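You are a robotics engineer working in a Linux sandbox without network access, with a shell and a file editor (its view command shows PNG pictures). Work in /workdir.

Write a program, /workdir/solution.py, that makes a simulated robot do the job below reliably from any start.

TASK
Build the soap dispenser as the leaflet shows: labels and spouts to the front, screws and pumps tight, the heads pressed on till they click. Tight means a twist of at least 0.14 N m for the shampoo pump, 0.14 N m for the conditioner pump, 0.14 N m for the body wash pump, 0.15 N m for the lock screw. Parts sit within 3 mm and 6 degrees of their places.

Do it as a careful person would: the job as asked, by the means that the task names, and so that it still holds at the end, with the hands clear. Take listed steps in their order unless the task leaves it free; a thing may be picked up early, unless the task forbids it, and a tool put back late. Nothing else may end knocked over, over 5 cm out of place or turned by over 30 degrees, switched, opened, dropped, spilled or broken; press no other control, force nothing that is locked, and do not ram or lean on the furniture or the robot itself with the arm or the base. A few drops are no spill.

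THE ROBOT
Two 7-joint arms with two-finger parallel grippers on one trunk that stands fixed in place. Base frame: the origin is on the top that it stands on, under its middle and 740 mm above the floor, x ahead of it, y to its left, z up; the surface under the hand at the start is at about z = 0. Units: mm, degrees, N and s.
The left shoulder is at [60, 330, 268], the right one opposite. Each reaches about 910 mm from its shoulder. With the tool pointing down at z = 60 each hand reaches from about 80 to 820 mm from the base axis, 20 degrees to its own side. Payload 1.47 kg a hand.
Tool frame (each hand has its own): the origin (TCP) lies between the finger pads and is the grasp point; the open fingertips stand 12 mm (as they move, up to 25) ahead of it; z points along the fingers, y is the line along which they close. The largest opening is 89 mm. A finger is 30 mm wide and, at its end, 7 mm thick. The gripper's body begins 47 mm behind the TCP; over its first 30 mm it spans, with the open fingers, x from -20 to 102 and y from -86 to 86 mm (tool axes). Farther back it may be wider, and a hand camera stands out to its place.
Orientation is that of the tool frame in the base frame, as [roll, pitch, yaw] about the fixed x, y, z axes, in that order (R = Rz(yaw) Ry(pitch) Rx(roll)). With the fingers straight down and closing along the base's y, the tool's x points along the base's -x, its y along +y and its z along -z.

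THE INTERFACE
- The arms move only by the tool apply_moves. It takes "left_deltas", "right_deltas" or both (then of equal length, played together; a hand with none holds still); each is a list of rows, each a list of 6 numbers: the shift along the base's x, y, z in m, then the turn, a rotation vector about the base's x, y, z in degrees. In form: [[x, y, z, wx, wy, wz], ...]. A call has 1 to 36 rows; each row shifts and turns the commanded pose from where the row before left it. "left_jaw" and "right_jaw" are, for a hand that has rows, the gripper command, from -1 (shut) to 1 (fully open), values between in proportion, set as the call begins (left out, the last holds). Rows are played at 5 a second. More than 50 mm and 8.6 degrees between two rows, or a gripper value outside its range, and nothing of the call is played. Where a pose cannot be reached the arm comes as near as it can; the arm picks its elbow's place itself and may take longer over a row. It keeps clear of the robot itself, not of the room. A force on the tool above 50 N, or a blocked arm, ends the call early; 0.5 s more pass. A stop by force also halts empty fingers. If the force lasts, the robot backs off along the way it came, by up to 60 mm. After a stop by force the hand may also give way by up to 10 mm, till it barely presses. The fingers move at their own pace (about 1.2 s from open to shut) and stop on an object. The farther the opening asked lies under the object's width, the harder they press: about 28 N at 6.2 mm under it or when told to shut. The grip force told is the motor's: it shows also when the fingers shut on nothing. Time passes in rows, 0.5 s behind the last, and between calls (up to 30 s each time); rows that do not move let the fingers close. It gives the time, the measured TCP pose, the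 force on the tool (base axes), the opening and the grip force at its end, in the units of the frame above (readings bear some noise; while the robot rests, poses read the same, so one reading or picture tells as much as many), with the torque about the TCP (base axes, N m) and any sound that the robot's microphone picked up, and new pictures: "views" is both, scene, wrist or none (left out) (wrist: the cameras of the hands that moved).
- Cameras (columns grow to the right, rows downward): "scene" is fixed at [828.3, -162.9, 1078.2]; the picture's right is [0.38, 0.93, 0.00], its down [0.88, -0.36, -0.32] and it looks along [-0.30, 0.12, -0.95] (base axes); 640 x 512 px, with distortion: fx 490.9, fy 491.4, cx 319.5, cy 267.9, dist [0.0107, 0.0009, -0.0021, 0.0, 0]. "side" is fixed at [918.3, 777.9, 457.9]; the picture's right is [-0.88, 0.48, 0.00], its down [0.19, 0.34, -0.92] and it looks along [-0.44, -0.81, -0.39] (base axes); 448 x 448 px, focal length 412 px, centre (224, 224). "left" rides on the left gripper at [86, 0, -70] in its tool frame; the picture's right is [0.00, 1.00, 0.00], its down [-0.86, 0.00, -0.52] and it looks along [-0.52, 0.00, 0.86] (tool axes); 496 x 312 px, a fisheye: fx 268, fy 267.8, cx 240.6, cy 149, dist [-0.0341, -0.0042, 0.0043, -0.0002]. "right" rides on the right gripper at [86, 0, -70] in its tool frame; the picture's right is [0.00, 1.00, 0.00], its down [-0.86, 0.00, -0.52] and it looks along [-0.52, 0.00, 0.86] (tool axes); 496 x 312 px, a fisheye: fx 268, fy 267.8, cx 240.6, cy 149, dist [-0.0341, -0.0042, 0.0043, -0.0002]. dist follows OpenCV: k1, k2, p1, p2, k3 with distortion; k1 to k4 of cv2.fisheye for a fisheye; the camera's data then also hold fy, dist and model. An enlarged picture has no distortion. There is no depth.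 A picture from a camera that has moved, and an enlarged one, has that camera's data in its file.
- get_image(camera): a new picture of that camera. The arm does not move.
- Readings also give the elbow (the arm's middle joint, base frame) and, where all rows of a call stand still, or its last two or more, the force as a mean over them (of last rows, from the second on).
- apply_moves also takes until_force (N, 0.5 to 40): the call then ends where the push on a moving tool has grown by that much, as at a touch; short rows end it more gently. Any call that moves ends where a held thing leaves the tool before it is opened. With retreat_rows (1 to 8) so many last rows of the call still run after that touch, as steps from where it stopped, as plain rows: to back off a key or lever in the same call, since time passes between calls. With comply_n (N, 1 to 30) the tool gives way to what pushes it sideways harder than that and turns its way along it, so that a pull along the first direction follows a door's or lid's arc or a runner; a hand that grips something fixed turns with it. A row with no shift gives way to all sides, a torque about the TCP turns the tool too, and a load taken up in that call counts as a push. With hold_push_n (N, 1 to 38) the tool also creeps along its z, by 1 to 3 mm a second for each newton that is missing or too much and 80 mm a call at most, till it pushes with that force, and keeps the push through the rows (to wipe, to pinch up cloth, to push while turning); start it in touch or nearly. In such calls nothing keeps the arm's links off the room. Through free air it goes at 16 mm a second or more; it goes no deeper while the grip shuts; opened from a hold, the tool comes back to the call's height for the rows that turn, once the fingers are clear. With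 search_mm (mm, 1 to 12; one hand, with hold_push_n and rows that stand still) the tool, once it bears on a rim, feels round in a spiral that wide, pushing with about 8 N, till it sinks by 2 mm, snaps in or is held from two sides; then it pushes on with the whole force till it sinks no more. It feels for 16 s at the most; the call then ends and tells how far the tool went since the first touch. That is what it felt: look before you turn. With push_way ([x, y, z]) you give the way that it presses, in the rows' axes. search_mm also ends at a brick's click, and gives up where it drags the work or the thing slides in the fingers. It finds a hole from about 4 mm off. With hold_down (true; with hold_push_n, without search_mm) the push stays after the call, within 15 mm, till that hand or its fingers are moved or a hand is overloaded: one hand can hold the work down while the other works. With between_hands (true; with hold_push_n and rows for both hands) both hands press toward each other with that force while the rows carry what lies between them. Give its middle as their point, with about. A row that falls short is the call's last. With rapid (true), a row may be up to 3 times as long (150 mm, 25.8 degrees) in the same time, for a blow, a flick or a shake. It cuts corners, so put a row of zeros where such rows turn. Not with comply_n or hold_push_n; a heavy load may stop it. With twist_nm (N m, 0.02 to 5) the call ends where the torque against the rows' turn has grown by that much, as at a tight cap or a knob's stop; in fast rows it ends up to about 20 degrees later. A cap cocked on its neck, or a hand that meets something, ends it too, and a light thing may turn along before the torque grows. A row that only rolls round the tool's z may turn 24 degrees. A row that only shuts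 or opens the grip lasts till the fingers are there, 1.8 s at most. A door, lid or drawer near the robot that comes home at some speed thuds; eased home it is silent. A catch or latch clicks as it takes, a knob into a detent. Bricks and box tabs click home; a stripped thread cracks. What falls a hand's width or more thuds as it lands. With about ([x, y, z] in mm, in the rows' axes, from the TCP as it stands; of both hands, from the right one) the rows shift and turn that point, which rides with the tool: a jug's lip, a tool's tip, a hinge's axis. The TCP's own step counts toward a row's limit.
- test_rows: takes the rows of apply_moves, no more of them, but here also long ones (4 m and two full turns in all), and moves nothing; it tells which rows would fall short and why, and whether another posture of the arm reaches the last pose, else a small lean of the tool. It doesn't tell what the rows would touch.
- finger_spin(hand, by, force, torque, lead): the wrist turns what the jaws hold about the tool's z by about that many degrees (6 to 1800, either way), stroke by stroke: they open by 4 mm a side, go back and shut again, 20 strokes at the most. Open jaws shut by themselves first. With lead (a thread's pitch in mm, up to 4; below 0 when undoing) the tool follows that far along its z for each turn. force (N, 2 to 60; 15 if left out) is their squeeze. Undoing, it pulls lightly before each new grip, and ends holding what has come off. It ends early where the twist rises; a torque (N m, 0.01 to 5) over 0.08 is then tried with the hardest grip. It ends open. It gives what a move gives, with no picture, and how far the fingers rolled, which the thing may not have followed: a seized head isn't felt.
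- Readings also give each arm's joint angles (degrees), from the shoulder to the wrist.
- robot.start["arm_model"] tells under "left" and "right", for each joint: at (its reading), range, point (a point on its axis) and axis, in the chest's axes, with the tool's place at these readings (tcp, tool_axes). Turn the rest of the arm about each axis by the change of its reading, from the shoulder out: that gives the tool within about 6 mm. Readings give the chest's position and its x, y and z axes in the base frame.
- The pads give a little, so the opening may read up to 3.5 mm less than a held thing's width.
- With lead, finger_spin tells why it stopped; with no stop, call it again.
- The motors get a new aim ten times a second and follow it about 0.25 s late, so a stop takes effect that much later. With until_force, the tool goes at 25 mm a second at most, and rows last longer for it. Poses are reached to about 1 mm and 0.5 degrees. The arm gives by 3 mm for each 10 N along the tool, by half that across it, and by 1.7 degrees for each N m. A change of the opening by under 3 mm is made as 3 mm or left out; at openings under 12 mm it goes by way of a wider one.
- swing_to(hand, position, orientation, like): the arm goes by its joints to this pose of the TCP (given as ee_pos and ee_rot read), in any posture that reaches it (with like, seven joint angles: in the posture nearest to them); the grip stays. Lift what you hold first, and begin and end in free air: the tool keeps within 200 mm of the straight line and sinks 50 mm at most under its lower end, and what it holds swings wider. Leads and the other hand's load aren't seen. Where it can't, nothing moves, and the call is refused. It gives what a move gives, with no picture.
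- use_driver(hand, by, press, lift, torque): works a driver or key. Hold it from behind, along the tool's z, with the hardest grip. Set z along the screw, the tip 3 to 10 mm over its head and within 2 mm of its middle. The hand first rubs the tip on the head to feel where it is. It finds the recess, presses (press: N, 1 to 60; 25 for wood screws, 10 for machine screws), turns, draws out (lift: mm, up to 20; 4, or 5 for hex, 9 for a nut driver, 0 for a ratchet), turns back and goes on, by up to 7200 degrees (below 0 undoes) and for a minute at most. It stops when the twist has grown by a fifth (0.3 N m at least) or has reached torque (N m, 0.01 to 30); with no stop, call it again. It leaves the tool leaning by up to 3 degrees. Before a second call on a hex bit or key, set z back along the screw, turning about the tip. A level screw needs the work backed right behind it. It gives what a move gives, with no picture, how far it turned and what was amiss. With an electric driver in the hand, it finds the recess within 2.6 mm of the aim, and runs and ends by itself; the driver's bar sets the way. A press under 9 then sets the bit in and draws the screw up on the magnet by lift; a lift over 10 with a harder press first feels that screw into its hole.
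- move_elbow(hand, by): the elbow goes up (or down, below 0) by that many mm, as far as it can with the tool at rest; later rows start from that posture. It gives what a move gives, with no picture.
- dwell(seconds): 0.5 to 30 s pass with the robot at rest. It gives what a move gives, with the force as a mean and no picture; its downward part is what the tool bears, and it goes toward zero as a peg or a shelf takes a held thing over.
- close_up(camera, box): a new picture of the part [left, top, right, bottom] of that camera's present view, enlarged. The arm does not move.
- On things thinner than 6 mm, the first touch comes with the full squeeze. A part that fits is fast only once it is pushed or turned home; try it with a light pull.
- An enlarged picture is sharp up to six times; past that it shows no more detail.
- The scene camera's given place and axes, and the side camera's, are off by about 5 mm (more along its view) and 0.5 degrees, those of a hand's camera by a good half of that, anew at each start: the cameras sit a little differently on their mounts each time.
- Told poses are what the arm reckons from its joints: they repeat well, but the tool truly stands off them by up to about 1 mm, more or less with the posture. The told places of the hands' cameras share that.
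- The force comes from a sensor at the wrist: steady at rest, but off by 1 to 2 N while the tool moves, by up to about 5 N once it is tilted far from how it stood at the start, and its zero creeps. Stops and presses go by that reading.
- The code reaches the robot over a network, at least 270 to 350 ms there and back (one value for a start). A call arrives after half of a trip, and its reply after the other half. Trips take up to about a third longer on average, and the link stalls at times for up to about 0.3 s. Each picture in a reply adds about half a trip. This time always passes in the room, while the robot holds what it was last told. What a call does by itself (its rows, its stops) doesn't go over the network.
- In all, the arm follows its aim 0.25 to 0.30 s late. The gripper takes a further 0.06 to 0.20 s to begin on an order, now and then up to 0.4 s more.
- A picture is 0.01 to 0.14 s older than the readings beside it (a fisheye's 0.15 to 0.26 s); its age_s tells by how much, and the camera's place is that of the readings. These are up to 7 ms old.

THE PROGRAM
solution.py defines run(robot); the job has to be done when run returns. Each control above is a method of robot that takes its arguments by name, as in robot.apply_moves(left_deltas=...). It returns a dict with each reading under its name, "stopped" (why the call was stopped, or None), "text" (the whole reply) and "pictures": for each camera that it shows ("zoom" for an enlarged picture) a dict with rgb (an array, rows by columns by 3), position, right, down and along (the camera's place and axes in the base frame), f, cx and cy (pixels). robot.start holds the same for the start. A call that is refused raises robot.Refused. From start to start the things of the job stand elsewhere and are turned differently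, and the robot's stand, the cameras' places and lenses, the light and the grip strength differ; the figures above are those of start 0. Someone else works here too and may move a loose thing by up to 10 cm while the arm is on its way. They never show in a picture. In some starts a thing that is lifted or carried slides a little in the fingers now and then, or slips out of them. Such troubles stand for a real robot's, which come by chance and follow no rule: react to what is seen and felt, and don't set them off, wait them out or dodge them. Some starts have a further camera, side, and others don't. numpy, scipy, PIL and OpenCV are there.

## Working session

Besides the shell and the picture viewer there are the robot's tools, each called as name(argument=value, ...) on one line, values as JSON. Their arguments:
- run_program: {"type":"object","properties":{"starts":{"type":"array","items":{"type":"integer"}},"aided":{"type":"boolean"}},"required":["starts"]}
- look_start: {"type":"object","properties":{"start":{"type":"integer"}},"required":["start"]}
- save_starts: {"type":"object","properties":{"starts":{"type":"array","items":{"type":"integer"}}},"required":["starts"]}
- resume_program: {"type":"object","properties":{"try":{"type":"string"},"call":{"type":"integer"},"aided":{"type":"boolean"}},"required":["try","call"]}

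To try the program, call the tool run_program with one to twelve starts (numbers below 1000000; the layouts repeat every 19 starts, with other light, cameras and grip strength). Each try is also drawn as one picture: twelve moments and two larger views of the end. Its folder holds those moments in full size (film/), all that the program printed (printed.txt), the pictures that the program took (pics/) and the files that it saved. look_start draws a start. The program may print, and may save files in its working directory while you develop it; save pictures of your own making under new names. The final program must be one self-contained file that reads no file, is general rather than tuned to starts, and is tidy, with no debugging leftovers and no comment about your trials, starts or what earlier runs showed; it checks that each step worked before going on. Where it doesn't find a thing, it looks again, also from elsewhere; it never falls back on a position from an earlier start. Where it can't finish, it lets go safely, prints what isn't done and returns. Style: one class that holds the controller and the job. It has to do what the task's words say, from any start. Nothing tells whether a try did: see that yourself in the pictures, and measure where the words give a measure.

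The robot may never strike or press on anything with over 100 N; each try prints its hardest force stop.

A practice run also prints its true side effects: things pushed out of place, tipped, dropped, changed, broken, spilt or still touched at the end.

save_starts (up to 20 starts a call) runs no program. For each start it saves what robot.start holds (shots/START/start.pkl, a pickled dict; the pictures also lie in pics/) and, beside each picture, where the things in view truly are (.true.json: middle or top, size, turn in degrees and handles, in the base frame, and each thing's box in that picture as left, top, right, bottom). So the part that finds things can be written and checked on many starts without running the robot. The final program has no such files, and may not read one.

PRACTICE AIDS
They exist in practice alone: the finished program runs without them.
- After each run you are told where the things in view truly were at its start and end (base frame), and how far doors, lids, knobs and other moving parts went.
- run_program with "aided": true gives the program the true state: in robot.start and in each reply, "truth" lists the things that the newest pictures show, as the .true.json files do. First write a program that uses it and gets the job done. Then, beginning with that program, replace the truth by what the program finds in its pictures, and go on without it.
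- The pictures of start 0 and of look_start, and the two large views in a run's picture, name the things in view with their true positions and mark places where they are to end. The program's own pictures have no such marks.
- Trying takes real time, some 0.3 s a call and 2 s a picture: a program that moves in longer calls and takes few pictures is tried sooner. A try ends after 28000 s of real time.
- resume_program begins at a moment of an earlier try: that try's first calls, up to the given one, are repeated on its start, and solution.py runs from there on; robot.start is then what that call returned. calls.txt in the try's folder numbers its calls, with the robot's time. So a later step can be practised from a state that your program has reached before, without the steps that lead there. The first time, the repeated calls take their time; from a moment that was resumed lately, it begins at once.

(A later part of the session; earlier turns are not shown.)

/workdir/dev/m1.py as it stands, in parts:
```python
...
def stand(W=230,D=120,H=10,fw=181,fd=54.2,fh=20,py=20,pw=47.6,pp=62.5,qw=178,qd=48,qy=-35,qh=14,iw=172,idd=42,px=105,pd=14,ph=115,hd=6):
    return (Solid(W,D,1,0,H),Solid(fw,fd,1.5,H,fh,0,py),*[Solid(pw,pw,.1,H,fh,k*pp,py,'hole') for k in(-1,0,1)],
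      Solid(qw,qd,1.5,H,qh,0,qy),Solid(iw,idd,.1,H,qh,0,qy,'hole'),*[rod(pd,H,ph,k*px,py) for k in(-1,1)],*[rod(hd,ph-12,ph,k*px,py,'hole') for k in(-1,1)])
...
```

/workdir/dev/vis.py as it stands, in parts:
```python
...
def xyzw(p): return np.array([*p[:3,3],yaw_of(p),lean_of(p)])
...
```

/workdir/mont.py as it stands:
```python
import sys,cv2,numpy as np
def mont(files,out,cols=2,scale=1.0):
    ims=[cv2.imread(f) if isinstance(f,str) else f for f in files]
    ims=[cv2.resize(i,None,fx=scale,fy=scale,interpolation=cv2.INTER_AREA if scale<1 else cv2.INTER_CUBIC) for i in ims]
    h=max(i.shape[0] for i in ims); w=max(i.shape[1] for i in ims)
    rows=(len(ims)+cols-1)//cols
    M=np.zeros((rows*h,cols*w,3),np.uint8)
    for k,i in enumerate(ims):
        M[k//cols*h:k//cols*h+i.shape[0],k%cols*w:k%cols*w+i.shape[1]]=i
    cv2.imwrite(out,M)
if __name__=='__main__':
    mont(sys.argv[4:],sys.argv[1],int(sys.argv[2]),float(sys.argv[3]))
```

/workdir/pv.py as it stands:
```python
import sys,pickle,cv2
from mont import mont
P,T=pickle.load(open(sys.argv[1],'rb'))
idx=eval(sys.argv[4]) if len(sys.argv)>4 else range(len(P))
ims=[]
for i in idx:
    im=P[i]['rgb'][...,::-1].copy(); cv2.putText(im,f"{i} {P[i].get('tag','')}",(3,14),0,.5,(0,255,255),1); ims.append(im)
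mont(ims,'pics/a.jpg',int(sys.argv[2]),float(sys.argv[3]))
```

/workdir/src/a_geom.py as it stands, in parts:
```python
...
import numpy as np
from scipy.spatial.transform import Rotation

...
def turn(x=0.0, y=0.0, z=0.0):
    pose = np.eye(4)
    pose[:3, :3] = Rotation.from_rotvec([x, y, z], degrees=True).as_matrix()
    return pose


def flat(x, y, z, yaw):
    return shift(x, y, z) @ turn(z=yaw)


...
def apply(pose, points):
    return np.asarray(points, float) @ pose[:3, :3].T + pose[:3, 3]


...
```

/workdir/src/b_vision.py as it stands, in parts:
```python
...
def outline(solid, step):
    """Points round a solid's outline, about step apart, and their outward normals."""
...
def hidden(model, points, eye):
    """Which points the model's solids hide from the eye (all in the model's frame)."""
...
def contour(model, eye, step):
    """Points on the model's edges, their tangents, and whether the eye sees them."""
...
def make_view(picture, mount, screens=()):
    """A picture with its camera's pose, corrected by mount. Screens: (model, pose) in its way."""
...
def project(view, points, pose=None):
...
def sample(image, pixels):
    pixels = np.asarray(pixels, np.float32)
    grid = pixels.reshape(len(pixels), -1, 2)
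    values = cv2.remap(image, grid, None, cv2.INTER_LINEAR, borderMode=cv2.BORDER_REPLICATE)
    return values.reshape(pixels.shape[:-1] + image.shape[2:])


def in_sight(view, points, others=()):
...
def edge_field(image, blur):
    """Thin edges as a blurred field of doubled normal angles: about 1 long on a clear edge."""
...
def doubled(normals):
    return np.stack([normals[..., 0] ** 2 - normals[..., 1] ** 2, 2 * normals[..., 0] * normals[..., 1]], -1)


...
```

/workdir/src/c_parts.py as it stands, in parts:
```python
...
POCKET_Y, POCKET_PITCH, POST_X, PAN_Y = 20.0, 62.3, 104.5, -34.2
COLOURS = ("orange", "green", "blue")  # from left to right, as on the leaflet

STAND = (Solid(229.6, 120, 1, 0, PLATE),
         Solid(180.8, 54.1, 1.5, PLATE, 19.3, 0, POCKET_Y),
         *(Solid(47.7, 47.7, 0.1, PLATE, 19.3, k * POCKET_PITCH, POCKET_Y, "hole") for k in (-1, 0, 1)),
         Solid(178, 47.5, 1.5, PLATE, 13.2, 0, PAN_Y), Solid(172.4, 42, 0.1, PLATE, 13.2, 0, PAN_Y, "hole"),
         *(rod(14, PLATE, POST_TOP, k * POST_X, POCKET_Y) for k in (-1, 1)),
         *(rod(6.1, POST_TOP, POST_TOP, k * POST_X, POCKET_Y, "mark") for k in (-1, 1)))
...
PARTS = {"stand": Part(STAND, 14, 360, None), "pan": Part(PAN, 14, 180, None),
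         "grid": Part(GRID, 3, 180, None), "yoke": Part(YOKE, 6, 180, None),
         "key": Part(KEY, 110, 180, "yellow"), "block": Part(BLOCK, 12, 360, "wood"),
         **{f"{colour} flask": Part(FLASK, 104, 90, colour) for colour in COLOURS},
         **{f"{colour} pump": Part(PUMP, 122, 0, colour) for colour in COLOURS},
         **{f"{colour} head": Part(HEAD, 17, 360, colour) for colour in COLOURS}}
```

View /workdir/pics/a.jpg

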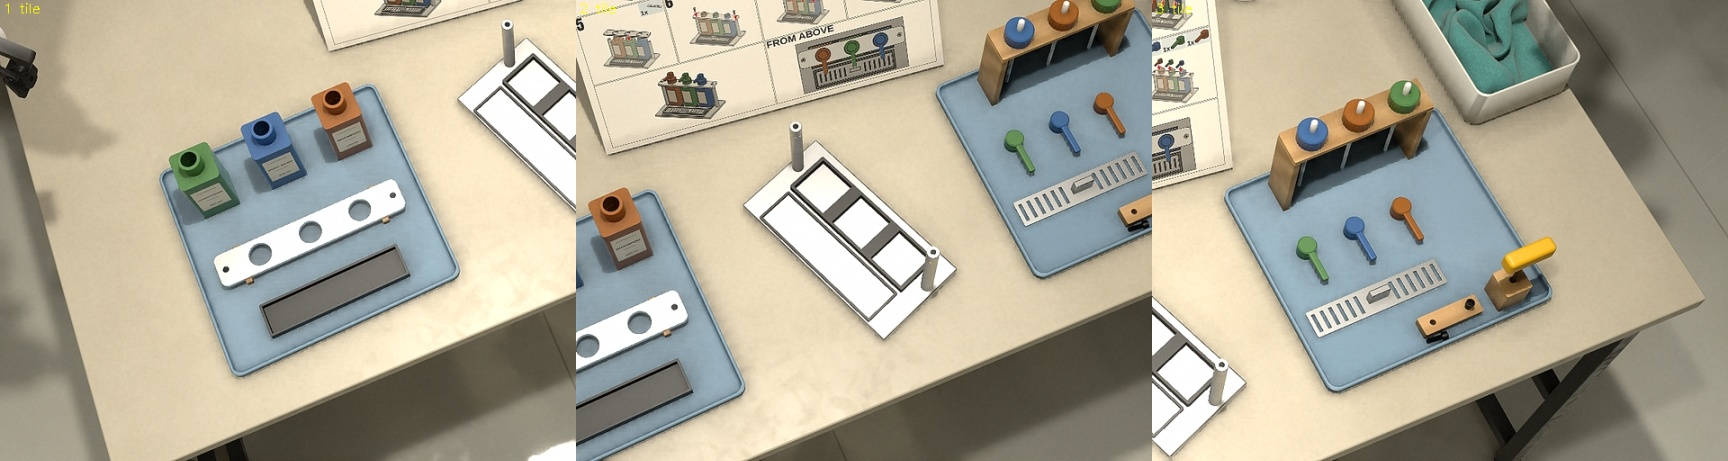

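```bash
cd /workdir; cat > src/d_search.py <<'E'


# ---------------------------------------------------------------- searching

def chroma(image):
    """Red and blue against green, whatever the brightness."""
    light = np.log(np.asarray(image, np.float32) + 6.0)
    return light[..., [0, 2]] - light[..., [1]]


def likeness(image, colour, tint):
    """How much pixels have a colour, from 0 to 1. Tint: the chroma of the bare table."""
    wanted = np.array(CHROMAS[colour], np.float32)
    size = np.linalg.norm(wanted)
    seen = chroma(image) - np.float32(tint)
    along, across = seen @ wanted / size ** 2, seen @ (wanted[::-1] * np.float32([1, -1])) / size ** 2
    return np.clip(2.5 * along - 1, 0, 1) * np.exp(-(across / (0.4 * np.maximum(along, 0.3))) ** 2)


def overhead(views, level, area, cell):
    """The views laid flat on a level, rows along x; also each cell's place and whether it is seen."""
    xs, ys = (np.arange(low, high, cell) for low, high in area)
    places = np.stack(np.meshgrid(xs, ys, [level], indexing="ij"), -1)[:, :, 0]
    image, margin = np.zeros(places.shape, np.float32), np.zeros(places.shape[:2])
    for view in views:
        pixels = project(view, places)
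        inside = np.minimum(pixels, np.array(view["image"].shape[1::-1]) - 1 - pixels).min(-1)
        better = inside > margin
        image[better], margin[better] = sample(view["image"], pixels)[better], inside[better]
    return image, places, margin > 2


def search(views, part, floor, area, tint, cell=1.5, keep=6):
    """The likeliest poses of a part that stands on this floor somewhere in the area."""
    image, places, seen = overhead(views, floor + part.level, area, cell)
    field = edge_field(image, 1.3) * seen[..., None]
    points, tangents, shown = contour(part.model, np.array([0, 0, 1e4]), cell)
    near = shown & (np.abs(points[:, 2] - part.level) < 6) & (tangents[:, 2] == 0)
    points, tangents = points[near], tangents[near]
    half = math.ceil(np.linalg.norm(points[:, :2], axis=1).max() / cell) + 1
    count = max(1, round(math.radians(part.period) * half / 2.5))
    best, yaws = np.zeros(seen.shape), np.zeros(seen.shape)
    for yaw in np.arange(count) * part.period / count:
        cells = np.round(apply(turn(z=yaw), points)[:, :2] / cell).astype(int) + half
        along = apply(turn(z=yaw), tangents)
        stencil = np.zeros((2 * half + 1, 2 * half + 1, 2), np.float32)
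        np.add.at(stencil, tuple(cells.T), doubled(along[:, :2] * [1, -1]) / len(points))
        score = sum(cv2.filter2D(field[..., k], -1, stencil[..., k], borderType=cv2.BORDER_CONSTANT) for k in (0, 1))
        yaws[score > best] = yaw
        best = np.maximum(best, score)
    if part.colour:
        best *= cv2.GaussianBlur(likeness(image, part.colour, tint), (0, 0), 6 / cell) + 0.05
    poses = []
    for _ in range(keep):
        index = np.unravel_index(np.argmax(best), best.shape)
        poses.append(flat(*places[index][:2], floor, yaws[index]))
        best[np.linalg.norm(places - places[index], axis=2) < 8] = 0
    return poses


def colour_share(views, part, pose, tint):
    """How much of a part's faces shows its colour."""
    shares = [np.zeros(1)]
    for view in views:
        eye = apply(inv(pose), view["pose"][:3, 3])
        solid = max(part.model, key=lambda s: s.width * s.depth * (s.high - s.low))
        rim, normals = outline(solid, 3.0)
        rings = [np.column_stack([rim - 2.5 * normals, np.full(len(rim), solid.high)]),
                 np.column_stack([rim, np.full(len(rim), solid.high - 5)])]
        points = np.vstack(rings)
        points = apply(pose, points[~hidden(part.model, points, eye)])
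        points = points[in_sight(view, points)]
        if len(points):
            shares.append(likeness(sample(view["image"], project(view, points)), part.colour, tint))
    return float(np.concatenate(shares).mean())


def table_tint(views, stand):
    """The chroma of the table round the stand."""
    rim, normals = outline(STAND[0], 6.0)
    points = apply(stand, np.column_stack([rim + 14 * normals, np.zeros(len(rim))]))
    return np.median(np.vstack([chroma(sample(view["image"], project(view, points)))[in_sight(view, points)]
                                for view in views]), axis=0)
E
python3 - <<'E'
s=open('/workdir/src/c_parts.py').read()
s=s.replace('''COLOURS = ("orange", "green", "blue")  # from left to right, as on the leaflet
''','''COLOURS = ("orange", "green", "blue")  # from left to right, as on the leaflet
CHROMAS = {"orange": (0.39, -0.48), "green": (-0.37, -0.31), "blue": (-0.40, 0.45),
           "wood": (0.16, -0.21), "yellow": (0.22, -1.07)}
''')
open('/workdir/src/c_parts.py','w').write(s)
E
cat > dev/s1.py <<'E'
exec(open('/workdir/dev/vis.py').read())
NAME={'stand':'dispenser stand','pan':'drip pan','grid':'drip grid','yoke':'bottle yoke'}
for c,n in zip(COLOURS,('shampoo','conditioner','body wash')):
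    NAME[c+' flask']=n+' flask'; NAME[c+' pump']=n+' pump'; NAME[c+' head']=n+' pump head'
FLOOR={'stand':0,'yoke':14,'pump':11}
AREA=((280,720),(-540,540))
for s in map(int,sys.argv[1:]):
    P,T=pickle.load(open(f'runs/005_start{s}/pics.pkl','rb'))
    views=[make_view(p,np.eye(4)) for p in P[1:4]]; tint=None
    print('start',s)
    for name,part in PARTS.items():
        t0=time.time()
        c=search(views,part,FLOOR.get(name.split()[-1],4),AREA,tint); t1=time.time()
        r=[fit(views,part.model,p,(3,3,0,0,0,3 if part.period else 0),step=1.5) for p in c]
        sh=[colour_share(views,part,p,tint) if part.colour else 1 for p,_ in r]
        k=int(np.argmax([a[1]*min(1,b/.4) for a,b in zip(r,sh)]))
        if name=='stand': tint=table_tint(views,r[k][0])
        tr=T.get(NAME.get(name),dict(centre=[0,0,0],yaw=0))
        print(f'{name:13}',k,xyzw(r[k][0])[[0,1,3]].round(),tr['centre'][:2],tr['yaw'],' '.join(f'{a[1]:.2f}/{b:.1f}' for a,b in zip(r,sh)),f'{t1-t0:.1f} {time.time()-t1:.1f}')
E
python3 dev/s1.py 2 15
```

```text
start 2
stand         0 [501.  -8.  22.] [488.0, -3.0] 22.0 0.83/1.0 0.47/1.0 0.56/1.0 0.68/1.0 0.56/1.0 0.55/1.0 16.8 3.5
pan           0 [ 591. -321.   93.] [573.0, -318.0] 92.0 0.72/1.0 0.47/1.0 0.62/1.0 0.58/1.0 0.43/1.0 0.43/1.0 7.0 0.8
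grid          0 [549. 265.  92.] [537.0, 270.0] 91.0 0.89/1.0 0.76/1.0 0.78/1.0 0.74/1.0 0.69/1.0 0.60/1.0 6.1 1.0
yoke          0 [ 514. -325.   93.] [498.0, -321.0] 92.0 0.73/1.0 0.47/1.0 0.49/1.0 0.43/1.0 0.45/1.0 0.64/1.0 11.0 0.9
key           0 [598. 397.  92.] [0, 0] 0 0.78/0.9 0.50/0.8 0.48/0.7 0.37/0.5 0.49/0.7 0.38/0.4 3.1 0.5
block         4 [355. 241. -34.] [0, 0] 0 0.48/0.0 0.36/0.0 0.36/0.0 0.32/0.0 0.33/0.1 0.32/0.0 6.9 0.8
orange flask  0 [ 414. -245.    2.] [399.0, -240.0] 92.0 0.82/0.4 0.57/0.4 0.34/0.2 0.33/0.2 0.34/0.2 0.27/0.2 1.8 0.7
green flask   0 [ 423. -414.    4.] [407.0, -410.0] 92.0 0.90/0.7 0.53/0.0 0.45/0.6 0.39/0.6 0.41/0.3 0.35/0.6 1.8 0.6
blue flask    0 [ 418. -330.    6.] [403.0, -325.0] 92.0 0.79/0.9 0.53/0.7 0.49/0.1 0.28/0.0 0.32/0.6 0.37/0.5 1.9 0.8
orange pump   0 [389. 300.   0.] [378.0, 306.0] 91.0 0.74/0.9 0.54/0.6 0.33/0.8 0.35/0.8 0.34/0.8 0.40/0.2 0.3 0.9
green pump    1 [387. 356.   0.] [376.0, 362.0] 91.0 0.39/1.0 0.74/0.7 0.37/0.9 0.55/0.2 0.39/0.9 0.38/0.8 0.3 0.8
blue pump     0 [390. 244.   0.] [379.0, 250.0] 91.0 0.70/0.7 0.32/1.0 0.45/0.3 0.38/1.0 0.32/1.0 0.20/0.5 0.3 0.9
orange head   0 [463. 338.  91.] [469.0, 343.0] 91.0 0.76/0.7 0.54/0.7 0.41/0.4 0.36/0.6 0.39/0.6 0.46/0.6 6.5 0.8
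green head    0 [466. 218.  91.] [472.0, 223.0] 91.0 0.76/0.7 0.47/0.9 0.51/0.6 0.44/0.9 0.36/0.5 0.63/0.4 6.5 0.7
blue head     0 [464. 278.  91.] [471.0, 283.0] 91.0 0.79/1.0 0.57/0.9 0.45/1.0 0.47/0.8 0.43/0.7 0.34/0.9 6.4 0.7
start 15
stand         0 [532. -98. 145.] [525.0, -105.0] 145.0 0.84/1.0 0.48/1.0 0.59/1.0 0.61/1.0 0.55/1.0 0.56/1.0 15.3 3.3
pan           0 [ 623. -388.   93.] [617.0, -395.0] 93.0 0.94/1.0 0.55/1.0 0.66/1.0 0.63/1.0 0.82/1.0 0.56/1.0 6.8 0.7
grid          0 [611. 172.  92.] [604.0, 166.0] 93.0 0.94/1.0 0.77/1.0 0.76/1.0 0.67/1.0 0.71/1.0 0.57/1.0 6.0 1.0
yoke          0 [ 548. -391.   93.] [542.0, -399.0] 93.0 0.68/1.0 0.46/1.0 0.48/1.0 0.48/1.0 0.46/1.0 0.67/1.0 10.6 0.9
key           0 [659. 304.  93.] [0, 0] 0 0.76/0.9 0.52/0.7 0.57/0.8 0.42/0.6 0.45/0.7 0.40/0.6 3.0 0.6
block         0 [663. 234. -88.] [0, 0] 0 0.54/0.0 0.45/0.0 0.43/0.0 0.45/0.0 0.32/0.0 0.38/0.0 7.2 0.8
orange flask  0 [ 450. -311.    3.] [443.0, -319.0] 93.0 0.86/0.7 0.30/0.1 0.37/0.2 0.50/0.3 0.31/0.6 0.28/0.4 1.8 0.7
green flask   0 [ 457. -480.    1.] [452.0, -488.0] 93.0 0.74/0.8 0.41/0.0 0.41/0.5 0.31/0.6 0.36/0.6 0.29/0.0 1.8 0.6
blue flask    0 [ 454. -395.    0.] [447.0, -404.0] 93.0 0.79/0.9 0.37/0.7 0.49/0.1 0.33/0.5 0.47/0.7 0.34/0.0 1.8 0.7
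orange pump   0 [451. 205.   0.] [443.0, 199.0] 93.0 0.79/1.0 0.39/0.9 0.53/0.7 0.43/0.9 0.42/0.5 0.36/0.8 0.3 0.9
green pump    0 [449. 260.   0.] [441.0, 255.0] 93.0 0.76/0.7 0.35/0.9 0.54/0.3 0.48/0.9 0.42/0.8 0.34/0.5 0.3 0.9
blue pump     0 [454. 149.   0.] [446.0, 143.0] 93.0 0.79/0.7 0.35/1.0 0.38/1.0 0.25/0.8 0.39/1.0 0.38/0.9 0.3 0.9
orange head   0 [524. 243.  92.] [534.0, 238.0] 93.0 0.76/0.7 0.58/0.6 0.43/0.9 0.57/0.7 0.45/0.7 0.55/0.7 6.8 0.8
green head    0 [529. 123.  92.] [540.0, 118.0] 93.0 0.79/0.6 0.44/0.8 0.43/0.9 0.52/0.3 0.39/0.8 0.64/0.5 6.6 0.7
blue head     0 [551. 169. -73.] [526.0, 159.0] -74.0 0.78/0.9 0.57/1.0 0.42/0.9 0.48/1.0 0.48/0.9 0.41/0.9 6.5 0.7
```

```bash
cd /workdir; python3 - <<'E'
s=open('src/d_search.py').read()
a=s.index('    field = edge_field(image, 1.3)'); b=s.index('    if part.colour:\n        best')
s=s[:a]+'''    shape = [cv2.getOptimalDFTSize(size) for size in seen.shape]
    spectrum = fft2(edge_field(image, 1.2) @ np.complex64([1, 1j]) * seen, shape)
    points, tangents, shown = contour(part.model, np.array([0, 0, 1e4]), cell)
    near = shown & (np.abs(points[:, 2] - part.level) < 6) & (tangents[:, 2] == 0)
    points, tangents = points[near], tangents[near]
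    count = max(1, round(math.radians(part.period) * np.abs(points[:, :2]).max() / cell / 2.5))
    best, yaws = np.zeros(seen.shape), np.zeros(seen.shape)
    for yaw in np.arange(count) * part.period / count:
        cells = np.round(apply(turn(z=yaw), points)[:, :2] / cell).astype(int) % shape
        stencil = np.zeros(shape, np.complex64)
        np.add.at(stencil, tuple(cells.T), (apply(turn(z=yaw), tangents) @ [1, -1j, 0]) ** 2 / len(points))
        score = ifft2(spectrum * fft2(stencil).conj()).real[:len(seen), :seen.shape[1]]
        yaws[score > best] = yaw
        best = np.maximum(best, score)
'''+s[b:]
s=s.replace('cell=1.5, keep=6','cell=1.6, keep=5')
open('src/d_search.py','w').write(s)
s=open('src/a_geom.py').read()
s=s.replace('from scipy.spatial','from scipy.fft import fft2, ifft2\nfrom scipy.spatial')
open('src/a_geom.py','w').write(s)
E
python3 dev/s1.py 3 | cut -c1-130
cat > dev/s2.py <<'E'
exec(open('/workdir/dev/vis.py').read())
ims=[]
for s in (2,3,6,10,11,14,15,17):
    P,T=pickle.load(open(f'runs/005_start{s}/pics.pkl','rb'))
    views=[make_view(p,np.eye(4)) for p in P[1:4]]
    g=T['drip grid']; G=flat(*g['centre'][:2],0,g['yaw'] if g['yaw']>0 else g['yaw']+180)
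    c=apply(G,[80,-50,0]); im,pl,seen=overhead(views,16,((c[0]-60,c[0]+70),(c[1]-90,c[1]+110)),.5)
    ims.append(im[...,::-1].astype(np.uint8))
    st=T['dispenser stand']; tint=table_tint(views,flat(*st['centre'][:2],0,st['yaw']))
    b=fit(views,BLOCK,G@flat(60,-52,4,0),(25,20,0,0,0,3),step=1.5); 
    print(s,tint,xyzw(b[0]),round(b[1],2),chroma(sample(views[2]['image'],project(views[2],apply(b[0],[[0,0,12],[8,3,12],[70,-15,20]])))).round(2).tolist())
mont(ims,'pics/a.jpg',4,1)
E
python3 dev/s2.py
```

```text
start 3
stand         0 [453.  81.   9.] [449.0, 70.0] 9.0 0.83/1.0 0.68/1.0 0.56/1.0 0.48/1.0 0.49/1.0 1.5 2.4
pan           0 [ 559. -294.   90.] [557.0, -305.0] 90.0 0.94/1.0 0.50/1.0 0.87/1.0 0.49/1.0 0.52/1.0 0.5 0.7
grid          0 [542. 279.  89.] [537.0, 269.0] 89.0 0.88/1.0 0.70/1.0 0.68/1.0 0.61/1.0 0.62/1.0 0.5 0.7
yoke          0 [ 484. -294.   90.] [482.0, -305.0] 90.0 0.80/1.0 0.60/1.0 0.54/1.0 0.49/1.0 0.37/1.0 0.7 0.7
key           0 [598. 408.  89.] [0, 0] 0 0.74/1.0 0.49/0.8 0.53/0.8 0.47/0.7 0.43/0.7 0.3 0.4
block         0 [597. 338.  90.] [0, 0] 0 0.77/0.8 0.49/0.6 0.36/0.0 0.46/0.4 0.39/0.1 0.5 0.5
orange flask  0 [ 389. -208.    0.] [387.0, -220.0] 90.0 0.81/0.6 0.54/0.6 0.31/0.2 0.29/0.2 0.44/0.3 0.2 0.6
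green flask   0 [ 389. -378.   -0.] [387.0, -390.0] 90.0 0.90/0.7 0.42/0.0 0.49/0.5 0.42/0.6 0.29/0.3 0.2 0.5
blue flask    0 [ 389. -293.    1.] [387.0, -305.0] 90.0 0.88/0.9 0.48/0.1 0.42/0.6 0.28/0.6 0.30/0.2 0.2 0.5
orange pump   0 [384. 322.   0.] [379.0, 311.0] 89.0 0.76/0.9 0.33/0.9 0.33/0.9 0.52/0.6 0.28/0.7 0.2 0.7
green pump    1 [385. 378.   0.] [380.0, 367.0] 89.0 0.40/1.0 0.75/0.8 0.37/0.8 0.52/0.3 0.38/1.0 0.2 0.7
blue pump     0 [383. 266.   0.] [378.0, 255.0] 89.0 0.73/0.8 0.34/1.0 0.32/0.8 0.51/0.3 0.39/1.0 0.2 0.7
orange head   0 [460. 356.  89.] [472.0, 345.0] 89.0 0.81/0.7 0.46/0.9 0.48/0.5 0.46/0.6 0.37/0.9 0.6 0.7
green head    0 [458. 236.  89.] [470.0, 225.0] 89.0 0.80/0.7 0.56/0.7 0.39/1.0 0.38/0.8 0.53/0.6 0.6 0.6
blue head     0 [459. 296.  89.] [471.0, 285.0] 89.0 0.79/0.9 0.44/1.0 0.52/0.9 0.51/0.8 0.51/0.9 0.6 0.5
2 [ 0.07 -0.15] [600.78 327.03   4.    91.06   0.  ] 0.84 [[0.23000000417232513, -0.3799999952316284], [0.23999999463558197, -0.3799999952316284], [0.17000000178813934, -0.28999999165534973]]
3 [-0.05 -0.06] [597.57 338.2    4.    88.45   0.  ] 0.71 [[0.11999999731779099, -0.25999999046325684], [0.10999999940395355, -0.25999999046325684], [0.07999999821186066, -0.2199999988079071]]
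6 [ 0.03 -0.12] [633.15 319.68   4.    86.57   0.  ] 0.75 [[0.1899999976158142, -0.3100000023841858], [0.1899999976158142, -0.3100000023841858], [0.12999999523162842, -0.20999999344348907]]
10 [ 0.06 -0.11] [635.77 235.39   4.    92.36   0.  ] 0.73 [[0.20999999344348907, -0.30000001192092896], [0.20999999344348907, -0.3100000023841858], [0.2199999988079071, -0.33000001311302185]]
11 [-0.01 -0.07] [650.72 378.47   4.    92.67   0.  ] 0.73 [[0.14000000059604645, -0.25], [0.14000000059604645, -0.25999999046325684], [0.11999999731779099, -0.27000001072883606]]
14 [ 0.06 -0.21] [535.62 298.79   4.    91.36   0.  ] 0.78 [[0.20999999344348907, -0.4099999964237213], [0.2199999988079071, -0.4099999964237213], [0.20000000298023224, -0.4300000071525574]]
15 [ 0.15 -0.23] [662.44 233.4    4.    93.32   0.  ] 0.81 [[0.3100000023841858, -0.4300000071525574], [0.3100000023841858, -0.41999998688697815], [0.28999999165534973, -0.4300000071525574]]
17 [ 0.1  -0.15] [653.28 410.88   4.    87.22   0.  ] 0.78 [[0.27000001072883606, -0.3799999952316284], [0.27000001072883606, -0.3799999952316284], [0.25999999046325684, -0.4000000059604645]]
```

View /workdir/pics/a.jpg

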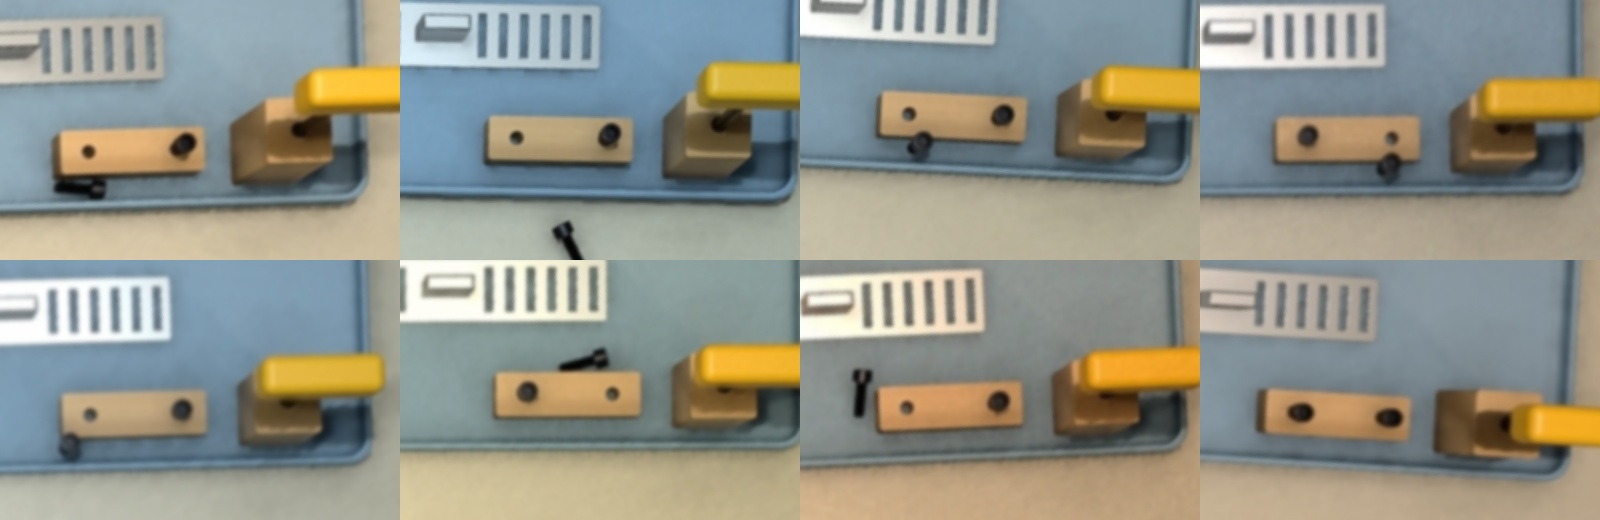

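```bash
cd /workdir; cat dev/e1.py | head -40; cat dev/m1.py | head -30; python3 - <<'E'
import pickle
d=pickle.load(open('/workdir/shots/0/start.pkl','rb'))
print(d.keys()); print(d['arm_model']['left']['range']); print({k:v for k,v in d['pictures']['left'].items() if k!='rgb'})
E
python3 pv.py runs/006_start2/pics.pkl 3 0.8
```

```text
def run(robot):
    print(type(robot.start['truth']), str(robot.start['truth'])[:300])
    x=X(robot)
    x.move('right',[380,-420,300]); x.show('right')
    S,sy=x.T('dispenser stand'); S[2]=0
    def loc(v): return S+Rz(sy)@np.array(v,float)
    for yaw,z,pitch,off in [(sy+90,170,0,0),(sy,200,0,0),(sy-90,170,0,0),(sy-180,200,0,0),(sy-90,160,31,-40)]:
        p=S+[0,0,z]+Rz(yaw)@[off,0,0]
        x.goto('left',p,yaw,pitch); x.show('left',str(p)+str(yaw))
        x.pic('left','stand')
        for v in [(-60,0,10),(60,0,10)]: x.zoom('left',loc(v),75,'stand')
        if yaw in(sy+90,sy-90):
            for v in [(-103,20,115),(103,20,115)]: x.zoom('left',loc(v),30,'post')
    print(x.pics[1].keys(),{k:v for k,v in x.pics[1].items() if k!='rgb'},{k:v for k,v in x.pics[0].items() if k!='rgb'})
    x.move('left',[380,420,300])
    x.pic('scene','scene')
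    for v in [(-60,0,10),(60,0,10)]: x.zoom('scene',loc(v),70,'stand')
    x.save()
exec(open('/workdir/dev/vis.py').read())
P,T=pickle.load(open('runs/003_start1/pics.pkl','rb'))
V=[make_view(p,np.eye(4)) for p in P if p['cam']=='left' and 'model' not in p]
def stand(W=230,D=120,H=10,fw=181,fd=54.2,fh=20,py=20,pw=47.6,pp=62.5,qw=178,qd=48,qy=-35,qh=14,iw=172,idd=42,px=105,pd=14,ph=115,hd=6):
    return (Solid(W,D,1,0,H),Solid(fw,fd,1.5,H,fh,0,py),*[Solid(pw,pw,.1,H,fh,k*pp,py,'hole') for k in(-1,0,1)],
      Solid(qw,qd,1.5,H,qh,0,qy),Solid(iw,idd,.1,H,qh,0,qy,'hole'),*[rod(pd,H,ph,k*px,py) for k in(-1,1)],*[rod(hd,ph-12,ph,k*px,py,'hole') for k in(-1,1)])
import inspect
par={k:float(v.default) for k,v in inspect.signature(stand).parameters.items()}
pose=flat(492,5,0,111.4); mount=np.eye(4)
for it in range(5):
    pose,mount=calibrate(V,stand(**par),pose,mount,(3,3,2,2,1.5,1,1) if it==0 else(1,.7,.5))
    print(xyzw(pose),mount[:3,3],Rotation.from_matrix(mount[:3,:3]).as_rotvec(degrees=True),agreement(V,stand(**par),pose))
    g=[[V,pose]]; par=dims(g,stand,par,[k for k in par if k not in("W","H")],windows=(2,1.5,1,.7) if it==0 else(.7,.5,.4)); pose=g[0][1]
pickle.dump(mount,open('dev/mount1_left.pkl','wb'))
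print([round(agreement([v],stand(**par),pose),2) for v in V])
mont([draw(V[i],[(stand(**par),pose)]) for i in(0,2,5,6,12,15)],'pics/a.jpg',3,1)
dict_keys(['stopped', 'text', 't', 'left_ee_pos', 'left_ee_rot', 'left_wrist_force', 'left_torque', 'left_finger_gap', 'left_gripper_force', 'left_joint angles', 'left_elbow', 'right_ee_pos', 'right_ee_rot', 'right_wrist_force', 'right_torque', 'right_finger_gap', 'right_gripper_force', 'right_joint angles', 'right_elbow', 'chest position', 'chest axes', 'pictures', 'arm_model'])
[[-175.0, 175.0], [-116.0, 118.0], [-175.0, 175.0], [-3.0, 181.0], [-175.0, 175.0], [-95.0, 178.0], [-175.0, 175.0]]
{'position': array([349.3, 157.5, 357.5]), 'right': array([-5.2e-03,  1.0e+00,  2.0e-04]), 'down': array([0.8564, 0.0043, 0.5163]), 'along': array([ 0.5163,  0.0029, -0.8564]), 'f': 268.0, 'cx': 240.6, 'cy': 149.0, 'fy': 267.8, 'dist': array([-0.0341, -0.0042,  0.0043, -0.0002]), 'model': 'fisheye', 'age_s': 0.22}
```

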